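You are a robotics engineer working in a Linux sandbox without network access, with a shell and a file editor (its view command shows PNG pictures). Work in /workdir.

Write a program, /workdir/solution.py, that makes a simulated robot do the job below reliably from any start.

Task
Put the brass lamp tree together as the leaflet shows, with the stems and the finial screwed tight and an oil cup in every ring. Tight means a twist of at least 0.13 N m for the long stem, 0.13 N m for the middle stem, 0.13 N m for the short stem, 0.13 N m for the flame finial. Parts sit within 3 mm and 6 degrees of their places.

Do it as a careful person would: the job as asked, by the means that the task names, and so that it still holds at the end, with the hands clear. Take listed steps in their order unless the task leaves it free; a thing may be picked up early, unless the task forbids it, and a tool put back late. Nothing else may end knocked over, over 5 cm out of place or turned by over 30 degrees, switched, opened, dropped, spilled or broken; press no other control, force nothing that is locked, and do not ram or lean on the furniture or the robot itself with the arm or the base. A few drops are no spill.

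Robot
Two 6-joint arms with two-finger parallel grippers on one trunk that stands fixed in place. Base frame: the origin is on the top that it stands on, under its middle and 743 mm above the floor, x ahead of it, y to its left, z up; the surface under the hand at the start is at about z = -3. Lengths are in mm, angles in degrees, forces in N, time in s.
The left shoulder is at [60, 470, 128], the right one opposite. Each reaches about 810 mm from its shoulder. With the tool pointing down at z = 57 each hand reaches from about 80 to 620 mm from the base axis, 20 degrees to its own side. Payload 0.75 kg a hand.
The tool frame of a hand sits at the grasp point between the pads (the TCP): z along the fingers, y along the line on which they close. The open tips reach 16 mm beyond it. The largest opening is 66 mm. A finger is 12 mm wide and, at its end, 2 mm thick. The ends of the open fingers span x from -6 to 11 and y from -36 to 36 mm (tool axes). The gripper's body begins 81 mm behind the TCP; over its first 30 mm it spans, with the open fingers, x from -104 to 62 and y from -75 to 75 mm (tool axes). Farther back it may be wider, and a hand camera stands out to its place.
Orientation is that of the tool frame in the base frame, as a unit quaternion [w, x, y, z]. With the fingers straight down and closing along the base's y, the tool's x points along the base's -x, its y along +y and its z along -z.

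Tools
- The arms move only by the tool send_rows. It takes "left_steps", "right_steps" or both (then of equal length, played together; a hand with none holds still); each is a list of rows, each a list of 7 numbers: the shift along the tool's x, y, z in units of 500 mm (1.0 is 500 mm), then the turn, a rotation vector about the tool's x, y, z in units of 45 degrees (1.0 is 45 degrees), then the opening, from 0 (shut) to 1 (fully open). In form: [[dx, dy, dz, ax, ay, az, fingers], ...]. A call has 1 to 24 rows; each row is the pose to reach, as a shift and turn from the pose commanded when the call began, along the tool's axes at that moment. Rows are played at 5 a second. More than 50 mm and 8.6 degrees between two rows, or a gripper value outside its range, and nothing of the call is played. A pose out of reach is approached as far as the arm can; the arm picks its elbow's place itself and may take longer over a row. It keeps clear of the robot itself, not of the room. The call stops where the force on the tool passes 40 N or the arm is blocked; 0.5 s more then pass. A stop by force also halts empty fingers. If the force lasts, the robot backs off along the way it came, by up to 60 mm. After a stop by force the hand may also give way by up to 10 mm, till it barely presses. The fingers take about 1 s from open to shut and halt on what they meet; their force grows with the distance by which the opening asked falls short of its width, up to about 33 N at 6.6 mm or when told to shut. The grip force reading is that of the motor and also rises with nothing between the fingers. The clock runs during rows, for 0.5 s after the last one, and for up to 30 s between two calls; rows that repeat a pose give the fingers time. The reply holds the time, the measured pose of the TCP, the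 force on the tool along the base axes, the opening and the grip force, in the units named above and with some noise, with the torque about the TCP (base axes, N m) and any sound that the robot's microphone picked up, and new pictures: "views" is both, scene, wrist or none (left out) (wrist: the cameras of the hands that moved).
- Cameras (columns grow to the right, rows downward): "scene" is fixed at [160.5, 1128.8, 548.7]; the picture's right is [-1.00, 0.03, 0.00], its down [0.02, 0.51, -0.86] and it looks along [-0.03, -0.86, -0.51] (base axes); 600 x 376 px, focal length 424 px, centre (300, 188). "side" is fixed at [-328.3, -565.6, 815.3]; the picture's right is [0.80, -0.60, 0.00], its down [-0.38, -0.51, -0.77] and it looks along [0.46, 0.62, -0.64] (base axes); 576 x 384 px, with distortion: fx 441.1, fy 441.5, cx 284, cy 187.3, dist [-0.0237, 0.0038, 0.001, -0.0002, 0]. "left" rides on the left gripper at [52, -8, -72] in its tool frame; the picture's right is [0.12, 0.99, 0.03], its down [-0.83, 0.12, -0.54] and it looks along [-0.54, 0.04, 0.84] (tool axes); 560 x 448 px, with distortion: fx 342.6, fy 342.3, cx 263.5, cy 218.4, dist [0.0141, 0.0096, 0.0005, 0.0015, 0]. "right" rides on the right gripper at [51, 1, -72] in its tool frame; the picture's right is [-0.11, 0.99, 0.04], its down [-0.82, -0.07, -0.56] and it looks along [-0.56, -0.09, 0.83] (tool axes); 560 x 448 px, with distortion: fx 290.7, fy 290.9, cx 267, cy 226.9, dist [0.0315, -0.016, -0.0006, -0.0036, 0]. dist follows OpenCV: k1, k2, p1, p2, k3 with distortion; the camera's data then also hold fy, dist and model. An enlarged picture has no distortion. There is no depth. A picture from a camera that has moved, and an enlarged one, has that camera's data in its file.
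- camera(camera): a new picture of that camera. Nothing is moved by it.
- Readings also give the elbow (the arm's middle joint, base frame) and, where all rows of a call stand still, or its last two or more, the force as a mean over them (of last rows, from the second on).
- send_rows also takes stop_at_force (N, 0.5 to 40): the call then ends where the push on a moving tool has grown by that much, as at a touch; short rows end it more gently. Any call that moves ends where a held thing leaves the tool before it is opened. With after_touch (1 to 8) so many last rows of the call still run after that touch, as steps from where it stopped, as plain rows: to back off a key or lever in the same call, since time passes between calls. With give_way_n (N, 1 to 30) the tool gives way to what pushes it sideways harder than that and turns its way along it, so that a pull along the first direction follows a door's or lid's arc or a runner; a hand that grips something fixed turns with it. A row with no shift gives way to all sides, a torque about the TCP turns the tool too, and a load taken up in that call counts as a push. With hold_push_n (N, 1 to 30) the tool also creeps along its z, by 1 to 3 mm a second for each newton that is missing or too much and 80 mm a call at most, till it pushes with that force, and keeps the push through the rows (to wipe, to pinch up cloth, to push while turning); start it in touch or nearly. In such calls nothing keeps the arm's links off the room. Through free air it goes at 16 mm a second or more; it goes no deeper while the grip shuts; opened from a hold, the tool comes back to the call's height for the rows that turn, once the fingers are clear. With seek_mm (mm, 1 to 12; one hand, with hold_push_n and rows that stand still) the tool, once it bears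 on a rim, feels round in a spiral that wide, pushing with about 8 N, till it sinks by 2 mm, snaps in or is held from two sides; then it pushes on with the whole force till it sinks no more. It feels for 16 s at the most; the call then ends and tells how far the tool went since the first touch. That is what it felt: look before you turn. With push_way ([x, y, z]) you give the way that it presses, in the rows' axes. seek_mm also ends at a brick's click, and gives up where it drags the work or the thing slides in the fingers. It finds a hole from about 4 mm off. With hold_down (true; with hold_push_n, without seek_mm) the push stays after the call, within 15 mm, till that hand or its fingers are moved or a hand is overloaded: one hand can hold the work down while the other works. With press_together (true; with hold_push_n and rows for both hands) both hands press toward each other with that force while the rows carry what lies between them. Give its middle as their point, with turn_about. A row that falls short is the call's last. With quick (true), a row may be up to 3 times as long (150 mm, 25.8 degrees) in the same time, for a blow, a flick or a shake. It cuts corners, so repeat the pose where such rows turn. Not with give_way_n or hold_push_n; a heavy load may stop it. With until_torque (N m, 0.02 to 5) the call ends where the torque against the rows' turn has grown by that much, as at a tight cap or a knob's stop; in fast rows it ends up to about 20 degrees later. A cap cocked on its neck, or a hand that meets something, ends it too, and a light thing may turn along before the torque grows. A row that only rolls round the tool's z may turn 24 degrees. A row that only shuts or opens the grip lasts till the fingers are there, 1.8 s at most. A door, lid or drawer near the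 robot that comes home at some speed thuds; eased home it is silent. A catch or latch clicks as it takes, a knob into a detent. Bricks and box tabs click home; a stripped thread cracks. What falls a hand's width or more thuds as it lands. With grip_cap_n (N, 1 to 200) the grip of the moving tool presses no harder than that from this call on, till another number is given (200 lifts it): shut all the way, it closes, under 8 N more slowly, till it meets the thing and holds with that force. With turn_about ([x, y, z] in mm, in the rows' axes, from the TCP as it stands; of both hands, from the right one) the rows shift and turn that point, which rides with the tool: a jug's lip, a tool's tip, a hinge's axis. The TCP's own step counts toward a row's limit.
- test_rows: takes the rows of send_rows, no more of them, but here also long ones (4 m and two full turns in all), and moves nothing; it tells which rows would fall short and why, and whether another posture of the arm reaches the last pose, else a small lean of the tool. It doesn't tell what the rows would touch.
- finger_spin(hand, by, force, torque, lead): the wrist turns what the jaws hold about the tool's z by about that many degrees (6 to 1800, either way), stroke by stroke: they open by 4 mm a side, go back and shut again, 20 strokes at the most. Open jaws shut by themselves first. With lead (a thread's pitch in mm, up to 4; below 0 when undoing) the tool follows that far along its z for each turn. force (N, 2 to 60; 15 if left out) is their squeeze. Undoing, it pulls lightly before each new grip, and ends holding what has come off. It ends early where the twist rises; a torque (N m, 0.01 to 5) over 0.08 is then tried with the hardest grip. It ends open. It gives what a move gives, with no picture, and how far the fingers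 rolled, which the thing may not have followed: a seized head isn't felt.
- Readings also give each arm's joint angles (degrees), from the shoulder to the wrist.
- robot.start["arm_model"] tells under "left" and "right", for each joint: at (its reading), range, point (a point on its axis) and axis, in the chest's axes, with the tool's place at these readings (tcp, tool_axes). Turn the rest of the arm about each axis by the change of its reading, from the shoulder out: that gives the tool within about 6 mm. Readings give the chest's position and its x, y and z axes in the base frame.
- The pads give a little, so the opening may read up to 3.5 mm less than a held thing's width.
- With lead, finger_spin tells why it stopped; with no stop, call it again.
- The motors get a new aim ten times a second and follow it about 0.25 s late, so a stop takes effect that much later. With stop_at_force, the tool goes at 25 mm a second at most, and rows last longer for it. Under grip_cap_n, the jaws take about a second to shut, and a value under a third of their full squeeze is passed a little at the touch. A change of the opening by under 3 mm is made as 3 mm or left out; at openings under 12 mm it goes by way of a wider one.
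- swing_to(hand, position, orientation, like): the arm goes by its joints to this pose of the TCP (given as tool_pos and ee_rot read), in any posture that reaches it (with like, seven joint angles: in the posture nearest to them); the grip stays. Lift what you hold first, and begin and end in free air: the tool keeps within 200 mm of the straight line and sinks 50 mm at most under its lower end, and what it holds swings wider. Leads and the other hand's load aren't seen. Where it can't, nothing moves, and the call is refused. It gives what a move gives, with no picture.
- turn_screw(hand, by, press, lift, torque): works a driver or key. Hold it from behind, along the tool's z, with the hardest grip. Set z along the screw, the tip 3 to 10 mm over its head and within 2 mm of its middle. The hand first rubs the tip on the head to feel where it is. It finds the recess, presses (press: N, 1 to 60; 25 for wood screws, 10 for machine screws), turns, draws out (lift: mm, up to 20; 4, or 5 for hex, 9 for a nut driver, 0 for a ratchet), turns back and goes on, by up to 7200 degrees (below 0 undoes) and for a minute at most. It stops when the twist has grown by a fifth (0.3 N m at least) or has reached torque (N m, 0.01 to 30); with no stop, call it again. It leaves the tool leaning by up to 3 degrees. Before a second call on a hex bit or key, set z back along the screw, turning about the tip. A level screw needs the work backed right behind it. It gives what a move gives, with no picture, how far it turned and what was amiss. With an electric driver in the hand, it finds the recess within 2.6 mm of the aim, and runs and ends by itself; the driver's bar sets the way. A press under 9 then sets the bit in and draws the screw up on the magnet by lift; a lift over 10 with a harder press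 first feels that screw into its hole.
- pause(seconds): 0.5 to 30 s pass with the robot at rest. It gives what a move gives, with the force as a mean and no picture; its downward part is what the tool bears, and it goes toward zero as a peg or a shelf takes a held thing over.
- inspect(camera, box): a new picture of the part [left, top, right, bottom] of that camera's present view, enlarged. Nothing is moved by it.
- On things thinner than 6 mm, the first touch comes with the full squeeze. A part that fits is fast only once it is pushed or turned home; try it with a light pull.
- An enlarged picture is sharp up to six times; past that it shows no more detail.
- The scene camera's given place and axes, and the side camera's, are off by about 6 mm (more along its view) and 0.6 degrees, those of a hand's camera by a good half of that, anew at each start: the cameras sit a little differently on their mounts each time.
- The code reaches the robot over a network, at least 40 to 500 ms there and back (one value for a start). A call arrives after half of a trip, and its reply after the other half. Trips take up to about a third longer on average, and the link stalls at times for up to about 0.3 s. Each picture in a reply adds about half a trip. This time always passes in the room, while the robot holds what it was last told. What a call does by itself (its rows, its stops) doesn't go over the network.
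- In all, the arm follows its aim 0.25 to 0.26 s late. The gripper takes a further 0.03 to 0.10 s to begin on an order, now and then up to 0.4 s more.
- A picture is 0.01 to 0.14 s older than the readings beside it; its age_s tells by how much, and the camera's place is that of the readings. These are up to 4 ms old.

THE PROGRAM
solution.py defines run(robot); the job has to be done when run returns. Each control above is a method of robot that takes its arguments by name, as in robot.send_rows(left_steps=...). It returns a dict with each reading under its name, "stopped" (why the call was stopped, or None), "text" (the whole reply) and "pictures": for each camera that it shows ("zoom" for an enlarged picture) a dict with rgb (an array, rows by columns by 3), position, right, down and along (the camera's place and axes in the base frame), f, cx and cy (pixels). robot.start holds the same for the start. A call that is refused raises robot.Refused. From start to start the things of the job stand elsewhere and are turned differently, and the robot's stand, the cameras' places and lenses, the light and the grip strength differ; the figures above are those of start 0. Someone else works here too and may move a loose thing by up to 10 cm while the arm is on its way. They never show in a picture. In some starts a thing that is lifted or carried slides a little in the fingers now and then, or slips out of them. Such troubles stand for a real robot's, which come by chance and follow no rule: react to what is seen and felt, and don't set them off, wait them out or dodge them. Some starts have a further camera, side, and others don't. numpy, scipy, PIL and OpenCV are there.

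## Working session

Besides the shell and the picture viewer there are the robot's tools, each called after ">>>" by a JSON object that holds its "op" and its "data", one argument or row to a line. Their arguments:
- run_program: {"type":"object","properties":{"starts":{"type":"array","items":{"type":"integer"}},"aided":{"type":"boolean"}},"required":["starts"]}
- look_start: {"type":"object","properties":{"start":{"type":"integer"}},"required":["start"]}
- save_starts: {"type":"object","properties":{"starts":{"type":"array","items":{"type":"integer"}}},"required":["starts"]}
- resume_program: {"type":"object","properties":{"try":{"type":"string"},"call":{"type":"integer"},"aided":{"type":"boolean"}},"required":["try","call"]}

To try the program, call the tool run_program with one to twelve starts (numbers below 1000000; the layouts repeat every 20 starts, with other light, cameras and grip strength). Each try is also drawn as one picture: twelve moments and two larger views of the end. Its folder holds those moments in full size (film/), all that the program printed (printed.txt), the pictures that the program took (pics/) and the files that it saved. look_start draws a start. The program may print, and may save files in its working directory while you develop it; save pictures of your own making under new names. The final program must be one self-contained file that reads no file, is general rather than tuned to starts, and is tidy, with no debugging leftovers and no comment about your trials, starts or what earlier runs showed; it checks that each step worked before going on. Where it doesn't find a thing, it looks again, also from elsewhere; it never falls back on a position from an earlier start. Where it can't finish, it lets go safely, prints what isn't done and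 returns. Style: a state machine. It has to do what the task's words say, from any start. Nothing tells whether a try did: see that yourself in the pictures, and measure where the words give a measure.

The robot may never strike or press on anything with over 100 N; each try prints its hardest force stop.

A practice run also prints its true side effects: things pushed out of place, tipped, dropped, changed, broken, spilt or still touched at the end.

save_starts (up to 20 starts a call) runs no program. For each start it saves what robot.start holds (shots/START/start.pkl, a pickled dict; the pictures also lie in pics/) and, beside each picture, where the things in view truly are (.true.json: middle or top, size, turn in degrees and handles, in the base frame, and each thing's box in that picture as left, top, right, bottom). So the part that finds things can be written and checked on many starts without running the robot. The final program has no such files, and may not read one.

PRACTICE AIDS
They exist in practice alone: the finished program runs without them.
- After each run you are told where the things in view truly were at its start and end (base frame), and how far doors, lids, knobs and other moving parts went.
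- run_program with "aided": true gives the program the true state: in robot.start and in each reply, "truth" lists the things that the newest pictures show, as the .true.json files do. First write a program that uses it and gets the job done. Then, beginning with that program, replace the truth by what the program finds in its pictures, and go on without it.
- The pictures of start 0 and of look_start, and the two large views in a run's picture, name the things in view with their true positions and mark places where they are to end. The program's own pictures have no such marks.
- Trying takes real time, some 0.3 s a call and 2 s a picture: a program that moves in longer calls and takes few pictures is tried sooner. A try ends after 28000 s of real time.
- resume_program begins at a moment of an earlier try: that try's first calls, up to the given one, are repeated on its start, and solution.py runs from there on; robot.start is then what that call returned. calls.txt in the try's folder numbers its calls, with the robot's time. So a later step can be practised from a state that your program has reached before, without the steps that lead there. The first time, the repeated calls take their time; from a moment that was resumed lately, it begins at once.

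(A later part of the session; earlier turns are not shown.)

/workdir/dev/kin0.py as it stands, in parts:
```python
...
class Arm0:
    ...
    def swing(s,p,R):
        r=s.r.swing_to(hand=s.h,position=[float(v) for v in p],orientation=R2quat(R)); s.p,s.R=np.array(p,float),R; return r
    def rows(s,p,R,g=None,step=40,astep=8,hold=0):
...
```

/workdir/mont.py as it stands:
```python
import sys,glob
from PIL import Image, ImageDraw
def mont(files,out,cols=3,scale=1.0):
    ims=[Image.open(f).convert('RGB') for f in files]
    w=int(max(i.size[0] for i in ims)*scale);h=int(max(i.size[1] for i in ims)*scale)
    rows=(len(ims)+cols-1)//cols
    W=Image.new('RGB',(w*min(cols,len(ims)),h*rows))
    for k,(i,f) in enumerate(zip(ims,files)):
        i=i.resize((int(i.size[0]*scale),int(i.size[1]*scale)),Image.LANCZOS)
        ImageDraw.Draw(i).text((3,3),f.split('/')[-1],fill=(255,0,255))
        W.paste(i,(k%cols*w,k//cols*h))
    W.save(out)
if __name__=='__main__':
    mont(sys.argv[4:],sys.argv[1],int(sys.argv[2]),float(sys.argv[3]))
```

View /tmp/a.png

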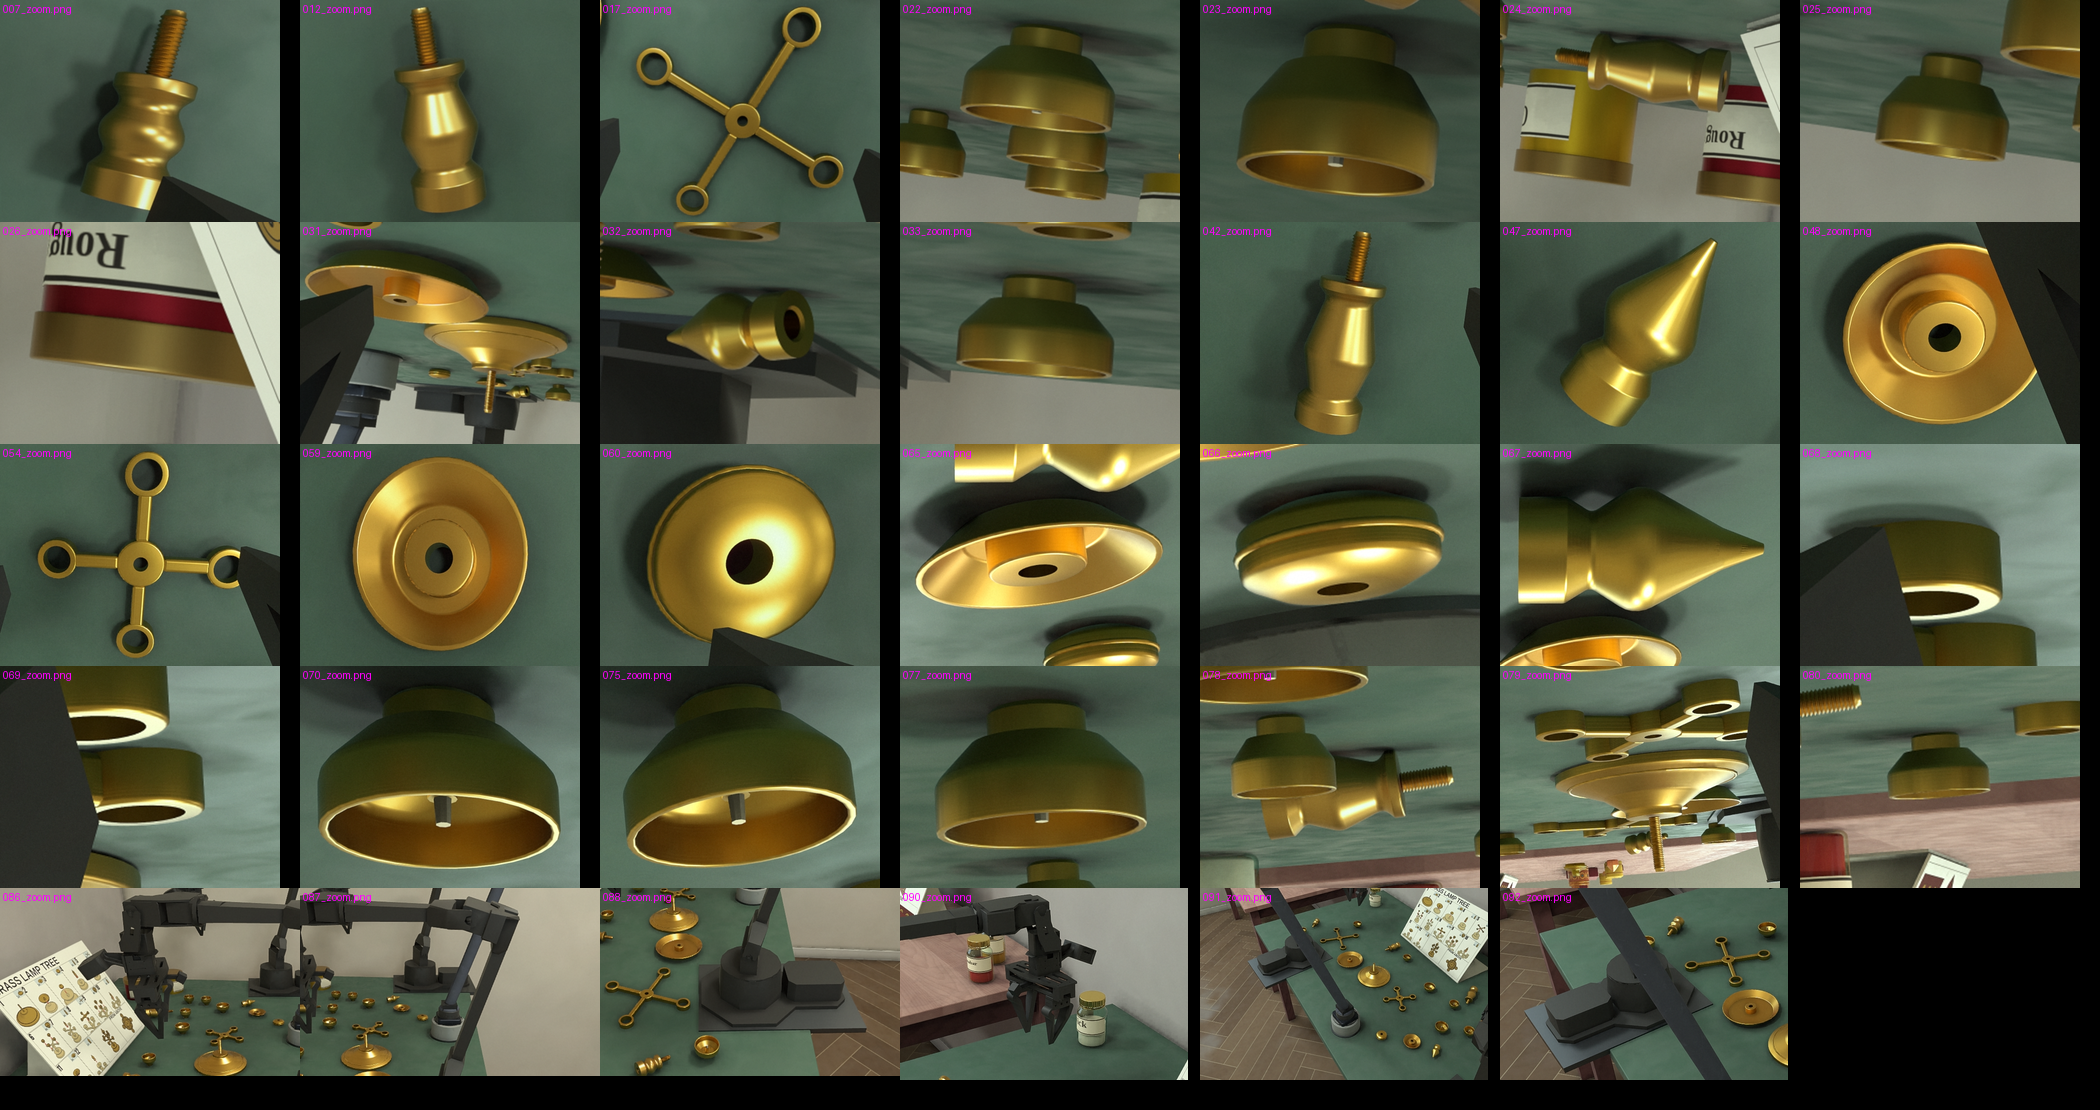

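```bash
cd /workdir && python3 - <<'E'
import cv2, numpy as np
fs=[('004_start0',n+'_zoom') for n in ('007','023','031','065','066','070','079','024')]+[('003_start12','094_right'),('003_start0','007_left'),('003_start5','094_right'),('003_start5','004_left')]
import glob
out=[]
for r,n in fs:
    g=glob.glob(f'runs/{r}/pics/{n}.png') or sorted(glob.glob(f'runs/{r}/pics/*{n[3:]}.png'))[3:]
    im=cv2.imread(g[0]).astype(np.float32)
    im=cv2.GaussianBlur(im,(0,0),0.8)
    B,G,R=im[...,0],im[...,1],im[...,2]
    f=(R-B)/(R+B+12)
    out.append(cv2.resize(cv2.applyColorMap(np.clip((f+0.5)/1.3*255,0,255).astype(np.uint8),cv2.COLORMAP_JET),None,fx=.6,fy=.6))
cv2.imwrite('/tmp/a.png',np.vstack([np.hstack(out[i*4:i*4+4]) for i in range(3)]))
E
P=runs/004_start0/pics; python3 mont.py /tmp/b.png 3 1 $P/007_zoom.png $P/012_zoom.png $P/042_zoom.png $P/067_zoom.png $P/066_zoom.png $P/079_zoom.png
```

```text
(no output)
```

View /tmp/a.png

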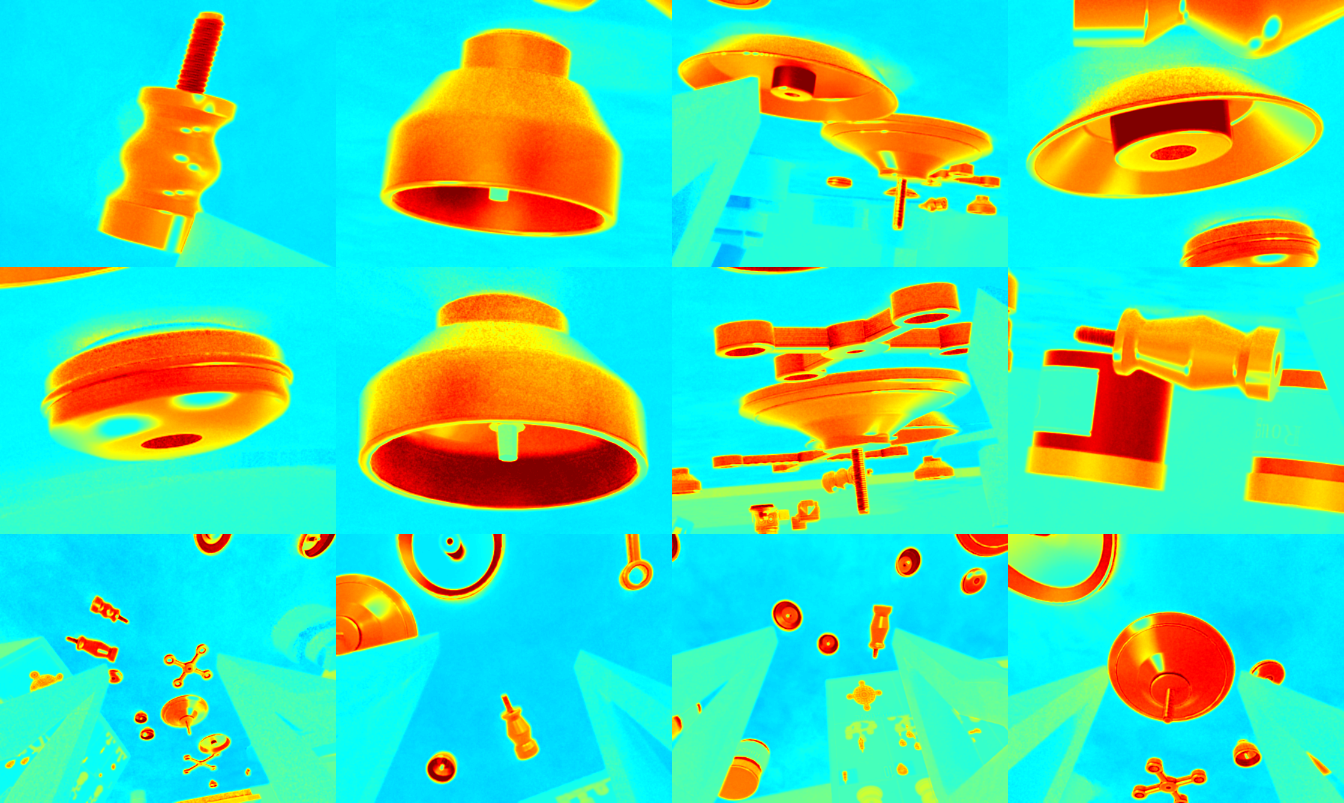

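View /tmp/b.png

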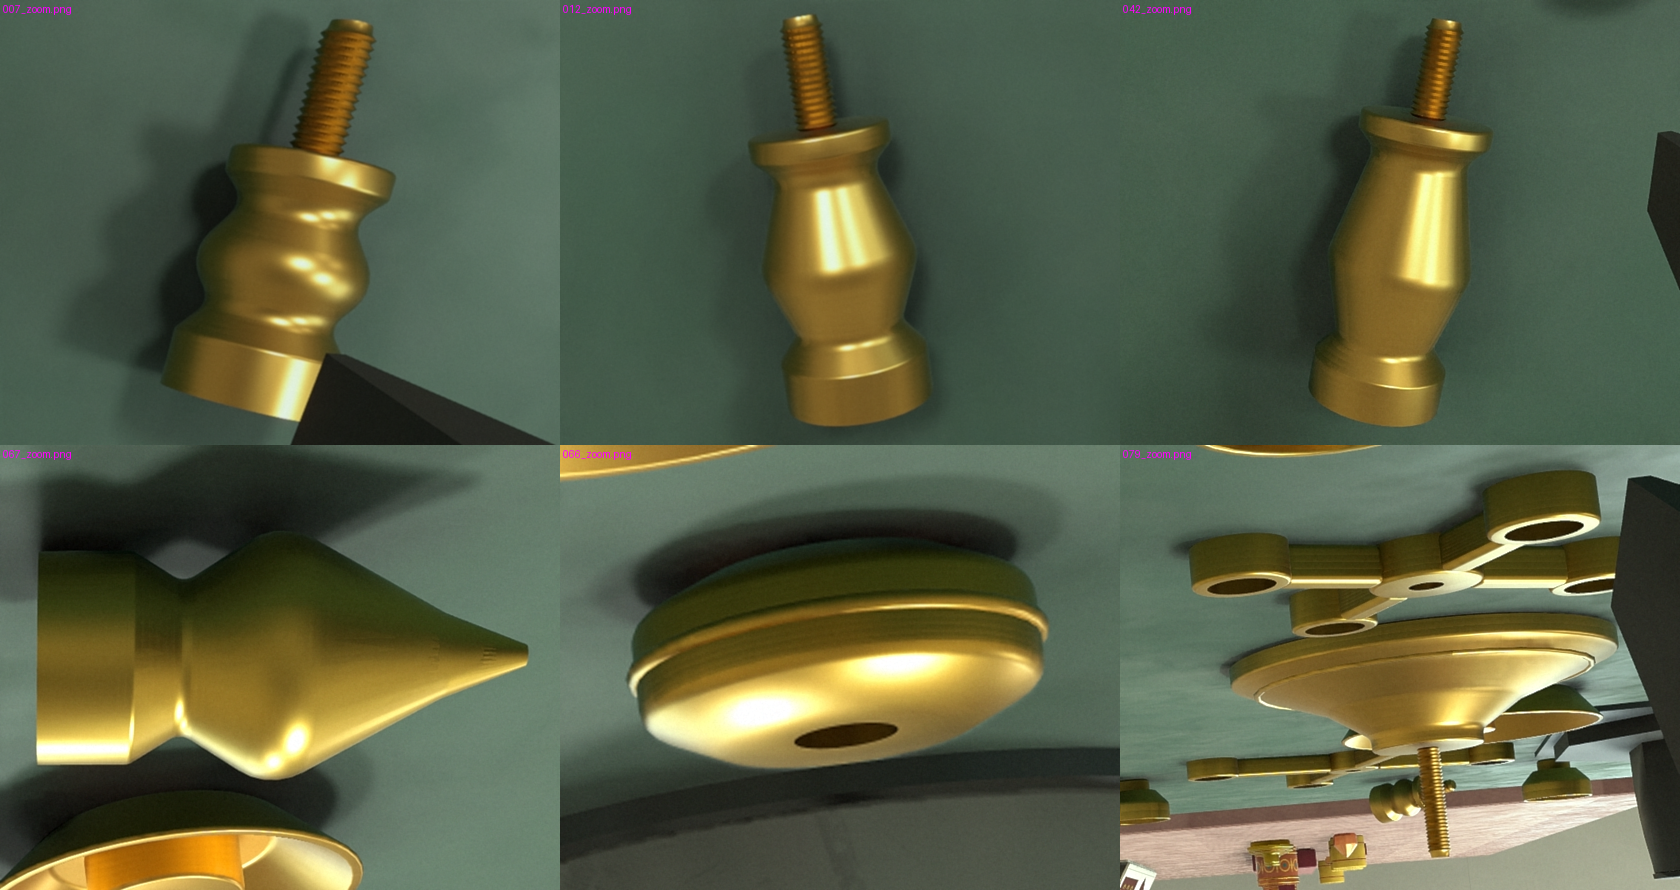

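```bash
mkdir -p /workdir/src && cd /workdir && cat > src/a_geom.py <<'E'
import itertools
import re

import cv2
import numpy as np
from scipy.optimize import linear_sum_assignment
from scipy.spatial.transform import Rotation

# --------------------------------------------------------------------------------------
# Geometry: poses are 4 x 4 matrices, lengths in mm, angles in degrees
# --------------------------------------------------------------------------------------

UP = np.array([0.0, 0.0, 1.0])
norm = np.linalg.norm


def rot(vector):
    """Rotation matrix of a rotation vector."""
    return cv2.Rodrigues(np.radians(np.asarray(vector, float)))[0]


def rotvec(matrix):
    return Rotation.from_matrix(matrix[:3, :3]).as_rotvec(degrees=True)


def rx(angle):
    return rot([angle, 0, 0])


def ry(angle):
    return rot([0, angle, 0])


def rz(angle):
    return rot([0, 0, angle])


def pose(position=(0, 0, 0), rotation=None):
    result = np.eye(4)
    result[:3, 3] = position
    if rotation is not None:
        result[:3, :3] = rotation
    return result


def inverse(frame):
    return pose(-frame[:3, :3].T @ frame[:3, 3], frame[:3, :3].T)


def apply(frame, points):
    return np.asarray(points, float) @ frame[:3, :3].T + frame[:3, 3]


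def shifted(frame, shift):
    return pose(frame[:3, 3] + shift, frame[:3, :3])


def unit(vector):
    return np.asarray(vector, float) / max(norm(vector), 1e-9)


def wrap(angle, period=360.0):
    return (angle + period / 2) % period - period / 2


def heading(vector):
    return float(np.degrees(np.arctan2(vector[1], vector[0])))


def direction(angle):
    return rz(angle)[:, 0]


def angle_between(a, b):
    return float(np.degrees(np.arccos(np.clip(unit(a) @ unit(b), -1, 1))))


def turn_onto(a, b):
    """The shortest rotation that takes direction a to direction b."""
    return rot(unit(np.cross(a, b)) * angle_between(a, b))


def circle(radius, z=0.0, centre=(0.0, 0.0), count=48):
    angles = np.linspace(0, 2 * np.pi, count, endpoint=False)
    return np.column_stack([centre[0] + radius * np.cos(angles),
                            centre[1] + radius * np.sin(angles), np.full(count, float(z))])


E
cat > dev/vis0.py <<'E'
exec(open('/workdir/src/a_geom.py').read())
import pickle,json,glob
class Picture:
    def __init__(s,d):
        s.rgb=d['rgb']; s.f=np.array([d['f'],d.get('fy',d['f'])]); s.c=np.array([d['cx'],d['cy']])-0.5*HALF
        s.dist=np.array(d.get('dist',np.zeros(5)),float)
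        U,_,V=np.linalg.svd(np.column_stack([d['right'],d['down'],d['along']]))
        s.given=pose(d['position'],U@V)
        s.im=cv2.GaussianBlur(s.rgb.astype(np.float32),(0,0),0.7)
        s.brass=(s.im[...,0]-s.im[...,2])/(s.im[...,0]+s.im[...,2]+12)
    def pix(s,X):
        x,y=X[:,0]/X[:,2],X[:,1]/X[:,2]; r=x*x+y*y; k1,k2,p1,p2,k3=s.dist
        g=1+r*(k1+r*(k2+r*k3))
        return np.column_stack([x*g+2*p1*x*y+p2*(r+2*x*x),y*g+p1*(r+2*y*y)+2*p2*x*y])*s.f+s.c
    def flat(s,uv):
        K=np.array([[s.f[0],0,s.c[0]],[0,s.f[1],s.c[1]],[0,0,1]])
        return cv2.undistortPoints(np.asarray(uv,float).reshape(-1,1,2),K,s.dist).reshape(-1,2)
HALF=1
def lathe(prof,c=(0,0)):
    return [np.vstack([circle(r0,z0,c),circle(r1,z1,c)]) for (r0,z0),(r1,z1) in zip(prof[:-1],prof[1:]) if abs(z1-z0)>1e-6]
def cross(reach,ring,hub,w,h,z0,z1):
    P=lathe([(hub,0),(hub,h)])
    for k in range(4):
        P+=lathe([(ring,0),(ring,h)],direction(90*k)*reach)
        P.append(np.array(list(itertools.product((hub-2,reach-ring+2),(-w,w),(z0,z1))))@rz(90*k).T)
    return P
def outline(pieces,T,pic,step=3.0):
    hulls=[];base=0;A=[];B=[];own=[]
    V=np.vstack(pieces); UV=pic.pix(apply(T,V))
    for i,P in enumerate(pieces):
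        idx=cv2.convexHull(UV[base:base+len(P)].astype(np.float32),returnPoints=False)[:,0]+base
        A.append(idx);B.append(np.roll(idx,-1));own.append(np.full(len(idx),i));base+=len(P)
    first=np.cumsum([0]+[len(a) for a in A[:-1]])
    A,B,own=map(np.concatenate,(A,B,own))
    d=UV[B]-UV[A]; L=norm(d,axis=1)+1e-9; N=np.column_stack([d[:,1],-d[:,0]])/L[:,None]
    cum=np.concatenate([[0],np.cumsum(L)]); t=np.arange(step/2,cum[-1],step); e=np.searchsorted(cum,t)-1; w=((t-cum[e])/L[e])[:,None]
    uv=UV[A[e]]*(1-w)+UV[B[e]]*w
    D=np.maximum.reduceat((uv+0.3*N[e])@N.T-(N*UV[A]).sum(1),first,axis=1)
    k=D.min(1)>0.1
    e,w=e[k],w[k]
    return A[e],B[e],w,uv[k],N[e]
def sample(img,P): return cv2.remap(img,P[...,0].astype(np.float32),P[...,1].astype(np.float32),cv2.INTER_LINEAR,borderMode=cv2.BORDER_REPLICATE)
def edges(pic,uv,n,reach):
    t=np.arange(-reach-5,reach+5.01,0.5); P=uv[:,None]+t[None,:,None]*n[:,None]
    b=sample(pic.brass,P); c=sample(pic.im,P)
    st=(b[:,6:-14]+b[:,8:-12]-b[:,12:-8]-b[:,14:-6])/2
    j=np.argmax(st*(1-0.4*(t[10:-10]/reach)**2),1); I=np.arange(len(uv)); strength=st[I,j]; j+=10
    g=np.zeros_like(b); g[:,1:-1]=((c[:,2:]-c[:,:-2])**2).sum(2)
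    win=j[:,None]+np.arange(-4,5); k=j+np.argmax(g[I[:,None],win]*np.exp(-np.arange(-4,5)**2/18),1)-4
    g0,g1,g2=np.sqrt(g[I,k-1]),np.sqrt(g[I,k]),np.sqrt(g[I,k+1])
    off=t[k]+0.5*np.clip(0.5*(g0-g2)/np.minimum(g0-2*g1+g2,-1e-6),-1,1)
    q=uv+off[:,None]*n; H,W=pic.brass.shape
    out=c[I,j+8]
    ok=(strength>0.12)&(q[:,0]>3)&(q[:,1]>3)&(q[:,0]<W-4)&(q[:,1]<H-4)&(out[:,1]>out[:,0]*1.08)
    return q,ok
def loadpic(f):
    d=json.load(open(f[:-4]+'.json')); d['rgb']=cv2.imread(f)[...,::-1].copy(); return Picture(d)
E
cat > dev/fitprof.py <<'E'
from vis0 import *
from scipy.optimize import least_squares
def stem(p,top):
    rb,hb,rn,zn,rw,zw,rn2,zn2,rf,zf,H,rs=p
    return lathe([(rb,0),(rb,hb),(rn,zn),(rw,zw),(rn2,zn2),(rf,zf),(rf,H),(rs,H),(rs,top-1),(rs-.8,top)])
def cup(p):
    rp,zp,r1,r2,z2,r3,H=p
    return lathe([(rp,0),(rp,zp),(r1,zp),(r2,z2),(r3,H)])
def lie(x,y,z,yaw,tilt,L):
    R=rz(yaw)@ry(tilt); return pose(np.array([x,y,z])-R[:,2]*L/2,R)
def up(x,y,yaw=0): return pose([x,y,-3],rz(yaw))
J={
'long':(lambda p:stem(p,89),[15,9,11,15,17,30,11,60,14,63,66,4],[('042',lie(460,-185,14,-160,94,89)),('024',lie(460,-185,14,-160,94,89)),('2:010',lie(460,-185,14,-160,94,89))]),
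'middle':(lambda p:stem(p,76),[15,9,11,15,16,26,10,48,13,51,54,4],[('012',lie(429,246,12,171,95,76)),('2:016',lie(429,246,12,171,95,76)),('2:012',lie(429,246,12,171,95,76))]),
'short':(lambda p:stem(p,62),[14,9,10,14,14,21,9,33,12,37,40,4],[('007',lie(268,680,12,-145,93,62)),('2:014',lie(268,680,12,-145,93,62))]),
'finial':(lambda p:lathe([(p[0],0),(p[0],p[1]),(p[2],p[3]),(p[4],p[5]),(p[4],p[6]),(p[7],p[8]),(p[9],52)]),[11.5,10,8.5,15,13,24,27,5,43,1],[('067',lie(150,-280,10,-135,87,52)),('047',lie(150,-280,10,-135,87,52)),('2:009',lie(150,-280,10,-135,87,52))]),
'cupL':(lambda p:cup([*p[:5],21.2,p[5]]),[10,7,14.5,20.5,16,26.3],[('033',up(253,-220)),('077',up(366,-55)),('070',up(253,-220)),('075',up(253,-220)),('2:014',up(152,635))]),
'cupS':(lambda p:cup([*p[:5],17.2,p[5]]),[8,7,12,16.5,16,26.3],[('023',up(427,142)),('025',up(315,-289)),('080',up(427,142)),('2:016',up(427,142)),('2:012',up(427,142))]),
'collar':(lambda p:lathe([(p[0],0),(p[1],p[2]),(p[3],6.8),(18,7.5),(p[3],8.2),(p[4],p[5]),(p[6],15)]),[12,17,3,17.4,17,12,12],[('066',up(70,-115)),('060',up(70,-115)),('2:009',up(70,-115))]),
'crown':(lambda p:lathe([(p[0],0),(29.8,p[1]),(29.8,10.3)]),[17,9],[('065',up(137,-196)),('059',up(137,-196)),('2:009',up(137,-196))]),
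'dish':(lambda p:lathe([(p[0],0),(60,p[1]),(60,15)]),[47,13.5],[('031',up(218,295)),('2:015',up(218,295)),('2:007',up(218,295))]),
'foot':(lambda p:lathe([(70,0),(70,p[0]),(p[1],p[2]),(p[3],p[4]),(p[5],p[4]),(p[5],p[6]),(4,p[6]),(4,75),(3.2,76)]),[6,35,21,19,32,19.5,36],[('031',up(239,145)),('079',up(239,145)),('2:015',up(239,145)),('2:007',up(239,145))]),
'crossL':(lambda p:cross(p[0],99.3-p[0],p[1],p[2],10.3,p[3],p[4]),[85,15,4,1,9],[('017',up(278,475,-111)),('2:013',up(278,475,-111))]),
'crossS':(lambda p:cross(p[0],65.5-p[0],p[1],p[2],10.3,p[3],p[4]),[53,15,4,1,9],[('054',up(238,-21,-30)),('2:008',up(238,-21,-30)),('079',up(238,-21,-30))]),
}
def mask(pieces,T,pic,k=4,pad=400):
    m=np.zeros(((pic.brass.shape[0]+2*pad)//k,(pic.brass.shape[1]+2*pad)//k),np.float32)
    for P in pieces: cv2.fillConvexPoly(m,cv2.convexHull(((pic.pix(apply(T,P))+pad)/k).astype(np.int32)),1)
    return m
import sys
outs=[]
for name,(fn,p,views) in J.items():
    if len(sys.argv)>1 and name not in sys.argv: continue
    p=np.array(p,float);p0=p.copy();pics=[];Ts=[]
    for f,T in views:
        pic=loadpic(f'../runs/002_start0/pics/{f[2:]}_zoom.png' if ':' in f else f'../runs/004_start0/pics/{f}_zoom.png'); T=inverse(pic.given)@T
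        best=None
        for sc in (0.85,0.92,1,1.08,1.16) if ':' not in f else (1,):
            T2=T.copy();T2[:3,3]*=sc
            m=mask(fn(p),T2,pic); x,y,w,h=cv2.boundingRect(m.astype(np.uint8)); x-=4;y-=4;w+=8;h+=8
            b=cv2.resize(cv2.copyMakeBorder(np.clip(pic.brass*4,0,1),400,400,400,400,cv2.BORDER_CONSTANT),m.shape[::-1],interpolation=cv2.INTER_AREA)
            r=cv2.matchTemplate(b,m[y:y+h,x:x+w],cv2.TM_CCOEFF_NORMED); yy,xx=np.indices(r.shape); r-=((yy-y)**2+(xx-x)**2)*16/(pic.f[0]*(0.3 if ':' not in f else .06))**2
            _,v,_,l=cv2.minMaxLoc(r)
            if best is None or v>best[0]: best=(v,T2,(np.array(l)-[x,y])*4)
        _,T,d=best; u=pic.pix(T[None,:3,3]); T=pose(rotation=turn_onto(T[:3,3],np.r_[pic.flat(u+d)[0],1]))@T
        pics.append(pic);Ts.append(T)
    for it,reach in enumerate((25,25,15,15,10,10,6,6,4,4)):
        obs=[]
        for pic,T in zip(pics,Ts):
            A,B,w,uv,n=outline(fn(p),T,pic); q,ok=edges(pic,uv,n,reach)
            if name in('foot','cupS','cupL') and it>3:
                o=sample(pic.brass,(q+4*n)[None])[0]; i=sample(pic.brass,(q-4*n)[None])[0]; ok|=(i-o>.2)&(sample(pic.im,(q+4*n)[None])[0].sum(1)>250)
            obs.append((A[ok],B[ok],w[ok],q[ok],n[ok]))
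        def res(x):
            pp=p+x[:len(p)];V=np.vstack(fn(pp)); R=[(pp-p0)*(30 if it<3 else .5)]
            for i,(pic,T,(A,B,w,q,n)) in enumerate(zip(pics,Ts,obs)):
                d=x[len(p)+6*i:][:6]; R+=[((pic.pix(apply(T@pose(d[:3],rot(d[3:])),V[A]*(1-w)+V[B]*w))-q)*n).sum(1),d*.1]
            return np.concatenate(R)
        r=least_squares(res,np.zeros(len(p)+6*len(Ts)),loss='soft_l1',max_nfev=8); x=r.x
        Ts=[T@pose(x[len(p)+6*i:][:3],rot(x[len(p)+6*i+3:][:3])) for i,T in enumerate(Ts)]; p=p+x[:len(p)]
    print(name,p.round(1),np.median(abs(r.fun)).round(2),[(pic.given@T)[:3,3].round().tolist() for pic,T,v in zip(pics,Ts,views) if ':' in v[0]])
    for pic,T in list(zip(pics,Ts))[:2]:
        im=pic.rgb[...,::-1].copy()
        for u in outline(fn(p),T,pic,5)[3]: cv2.circle(im,tuple((u*16).astype(int)),20,(255,0,255),-1,cv2.LINE_AA,4)
        o=np.zeros((448,600,3),np.uint8);o[:im.shape[0],:im.shape[1]]=im;outs.append(o[:,:560])
while len(outs)%6: outs.append(outs[0]*0)
W=np.vstack([np.hstack(outs[i:i+6]) for i in range(0,len(outs),6)])
cv2.imwrite('/tmp/a.png',cv2.resize(W,None,fx=.58,fy=.58,interpolation=cv2.INTER_AREA))
E
cd dev && time OMP_NUM_THREADS=1 python3 fitprof.py
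```

```text
long [15.7 10.  11.3 15.3 16.7 33.9 10.8 58.8 15.1 64.4 65.7  3.8] 0.53 [[503.0, -162.0, 13.0]]
middle [14.5  9.7 10.7 15.2 15.4 28.2  9.7 46.1 13.7 51.1 53.1  3.7] 0.47 [[463.0, 250.0, 27.0], [447.0, 233.0, 28.0]]
short [13.9  9.5 10.3 14.2 14.  23.3  9.3 31.7 12.7 36.5 40.4  3.8] 0.57 [[275.0, 738.0, 73.0]]
finial [11.  10.4 10.5 16.7 10.3 21.9 31.2  4.1 42.9  1.1] 0.57 [[187.0, -258.0, 4.0]]
cupL [10.4  5.6 13.2 20.9 13.8 22.7] 0.48 [[155.0, 650.0, 18.0]]
cupS [ 8.1  6.9 11.7 17.2 15.  24.5] 0.4 [[427.0, 143.0, 5.0], [428.0, 154.0, -10.0]]
collar [12.6 16.6  1.7 18.  17.  11.4  9.3] 0.41 [[63.0, -116.0, 6.0]]
crown [4.6 9.2] 0.25 [[152.0, -177.0, -34.0]]
dish [21. 15.] 0.15 [[221.0, 270.0, -16.0], [228.0, 326.0, -30.0]]
foot [ 5.7 35.4 19.8 15.5 32.9 23.8 32.4] 0.41 [[241.0, 133.0, -4.0], [242.0, 159.0, -13.0]]
crossL [85.  14.4  3.4  0.7 10.3] 0.43 [[281.0, 471.0, -3.0]]
crossS [53.1 14.3  3.3  0.6 10.5] 0.53 [[239.0, -11.0, -10.0]]
real	0m12.782s
user	0m12.002s
sys	0m0.283s
```

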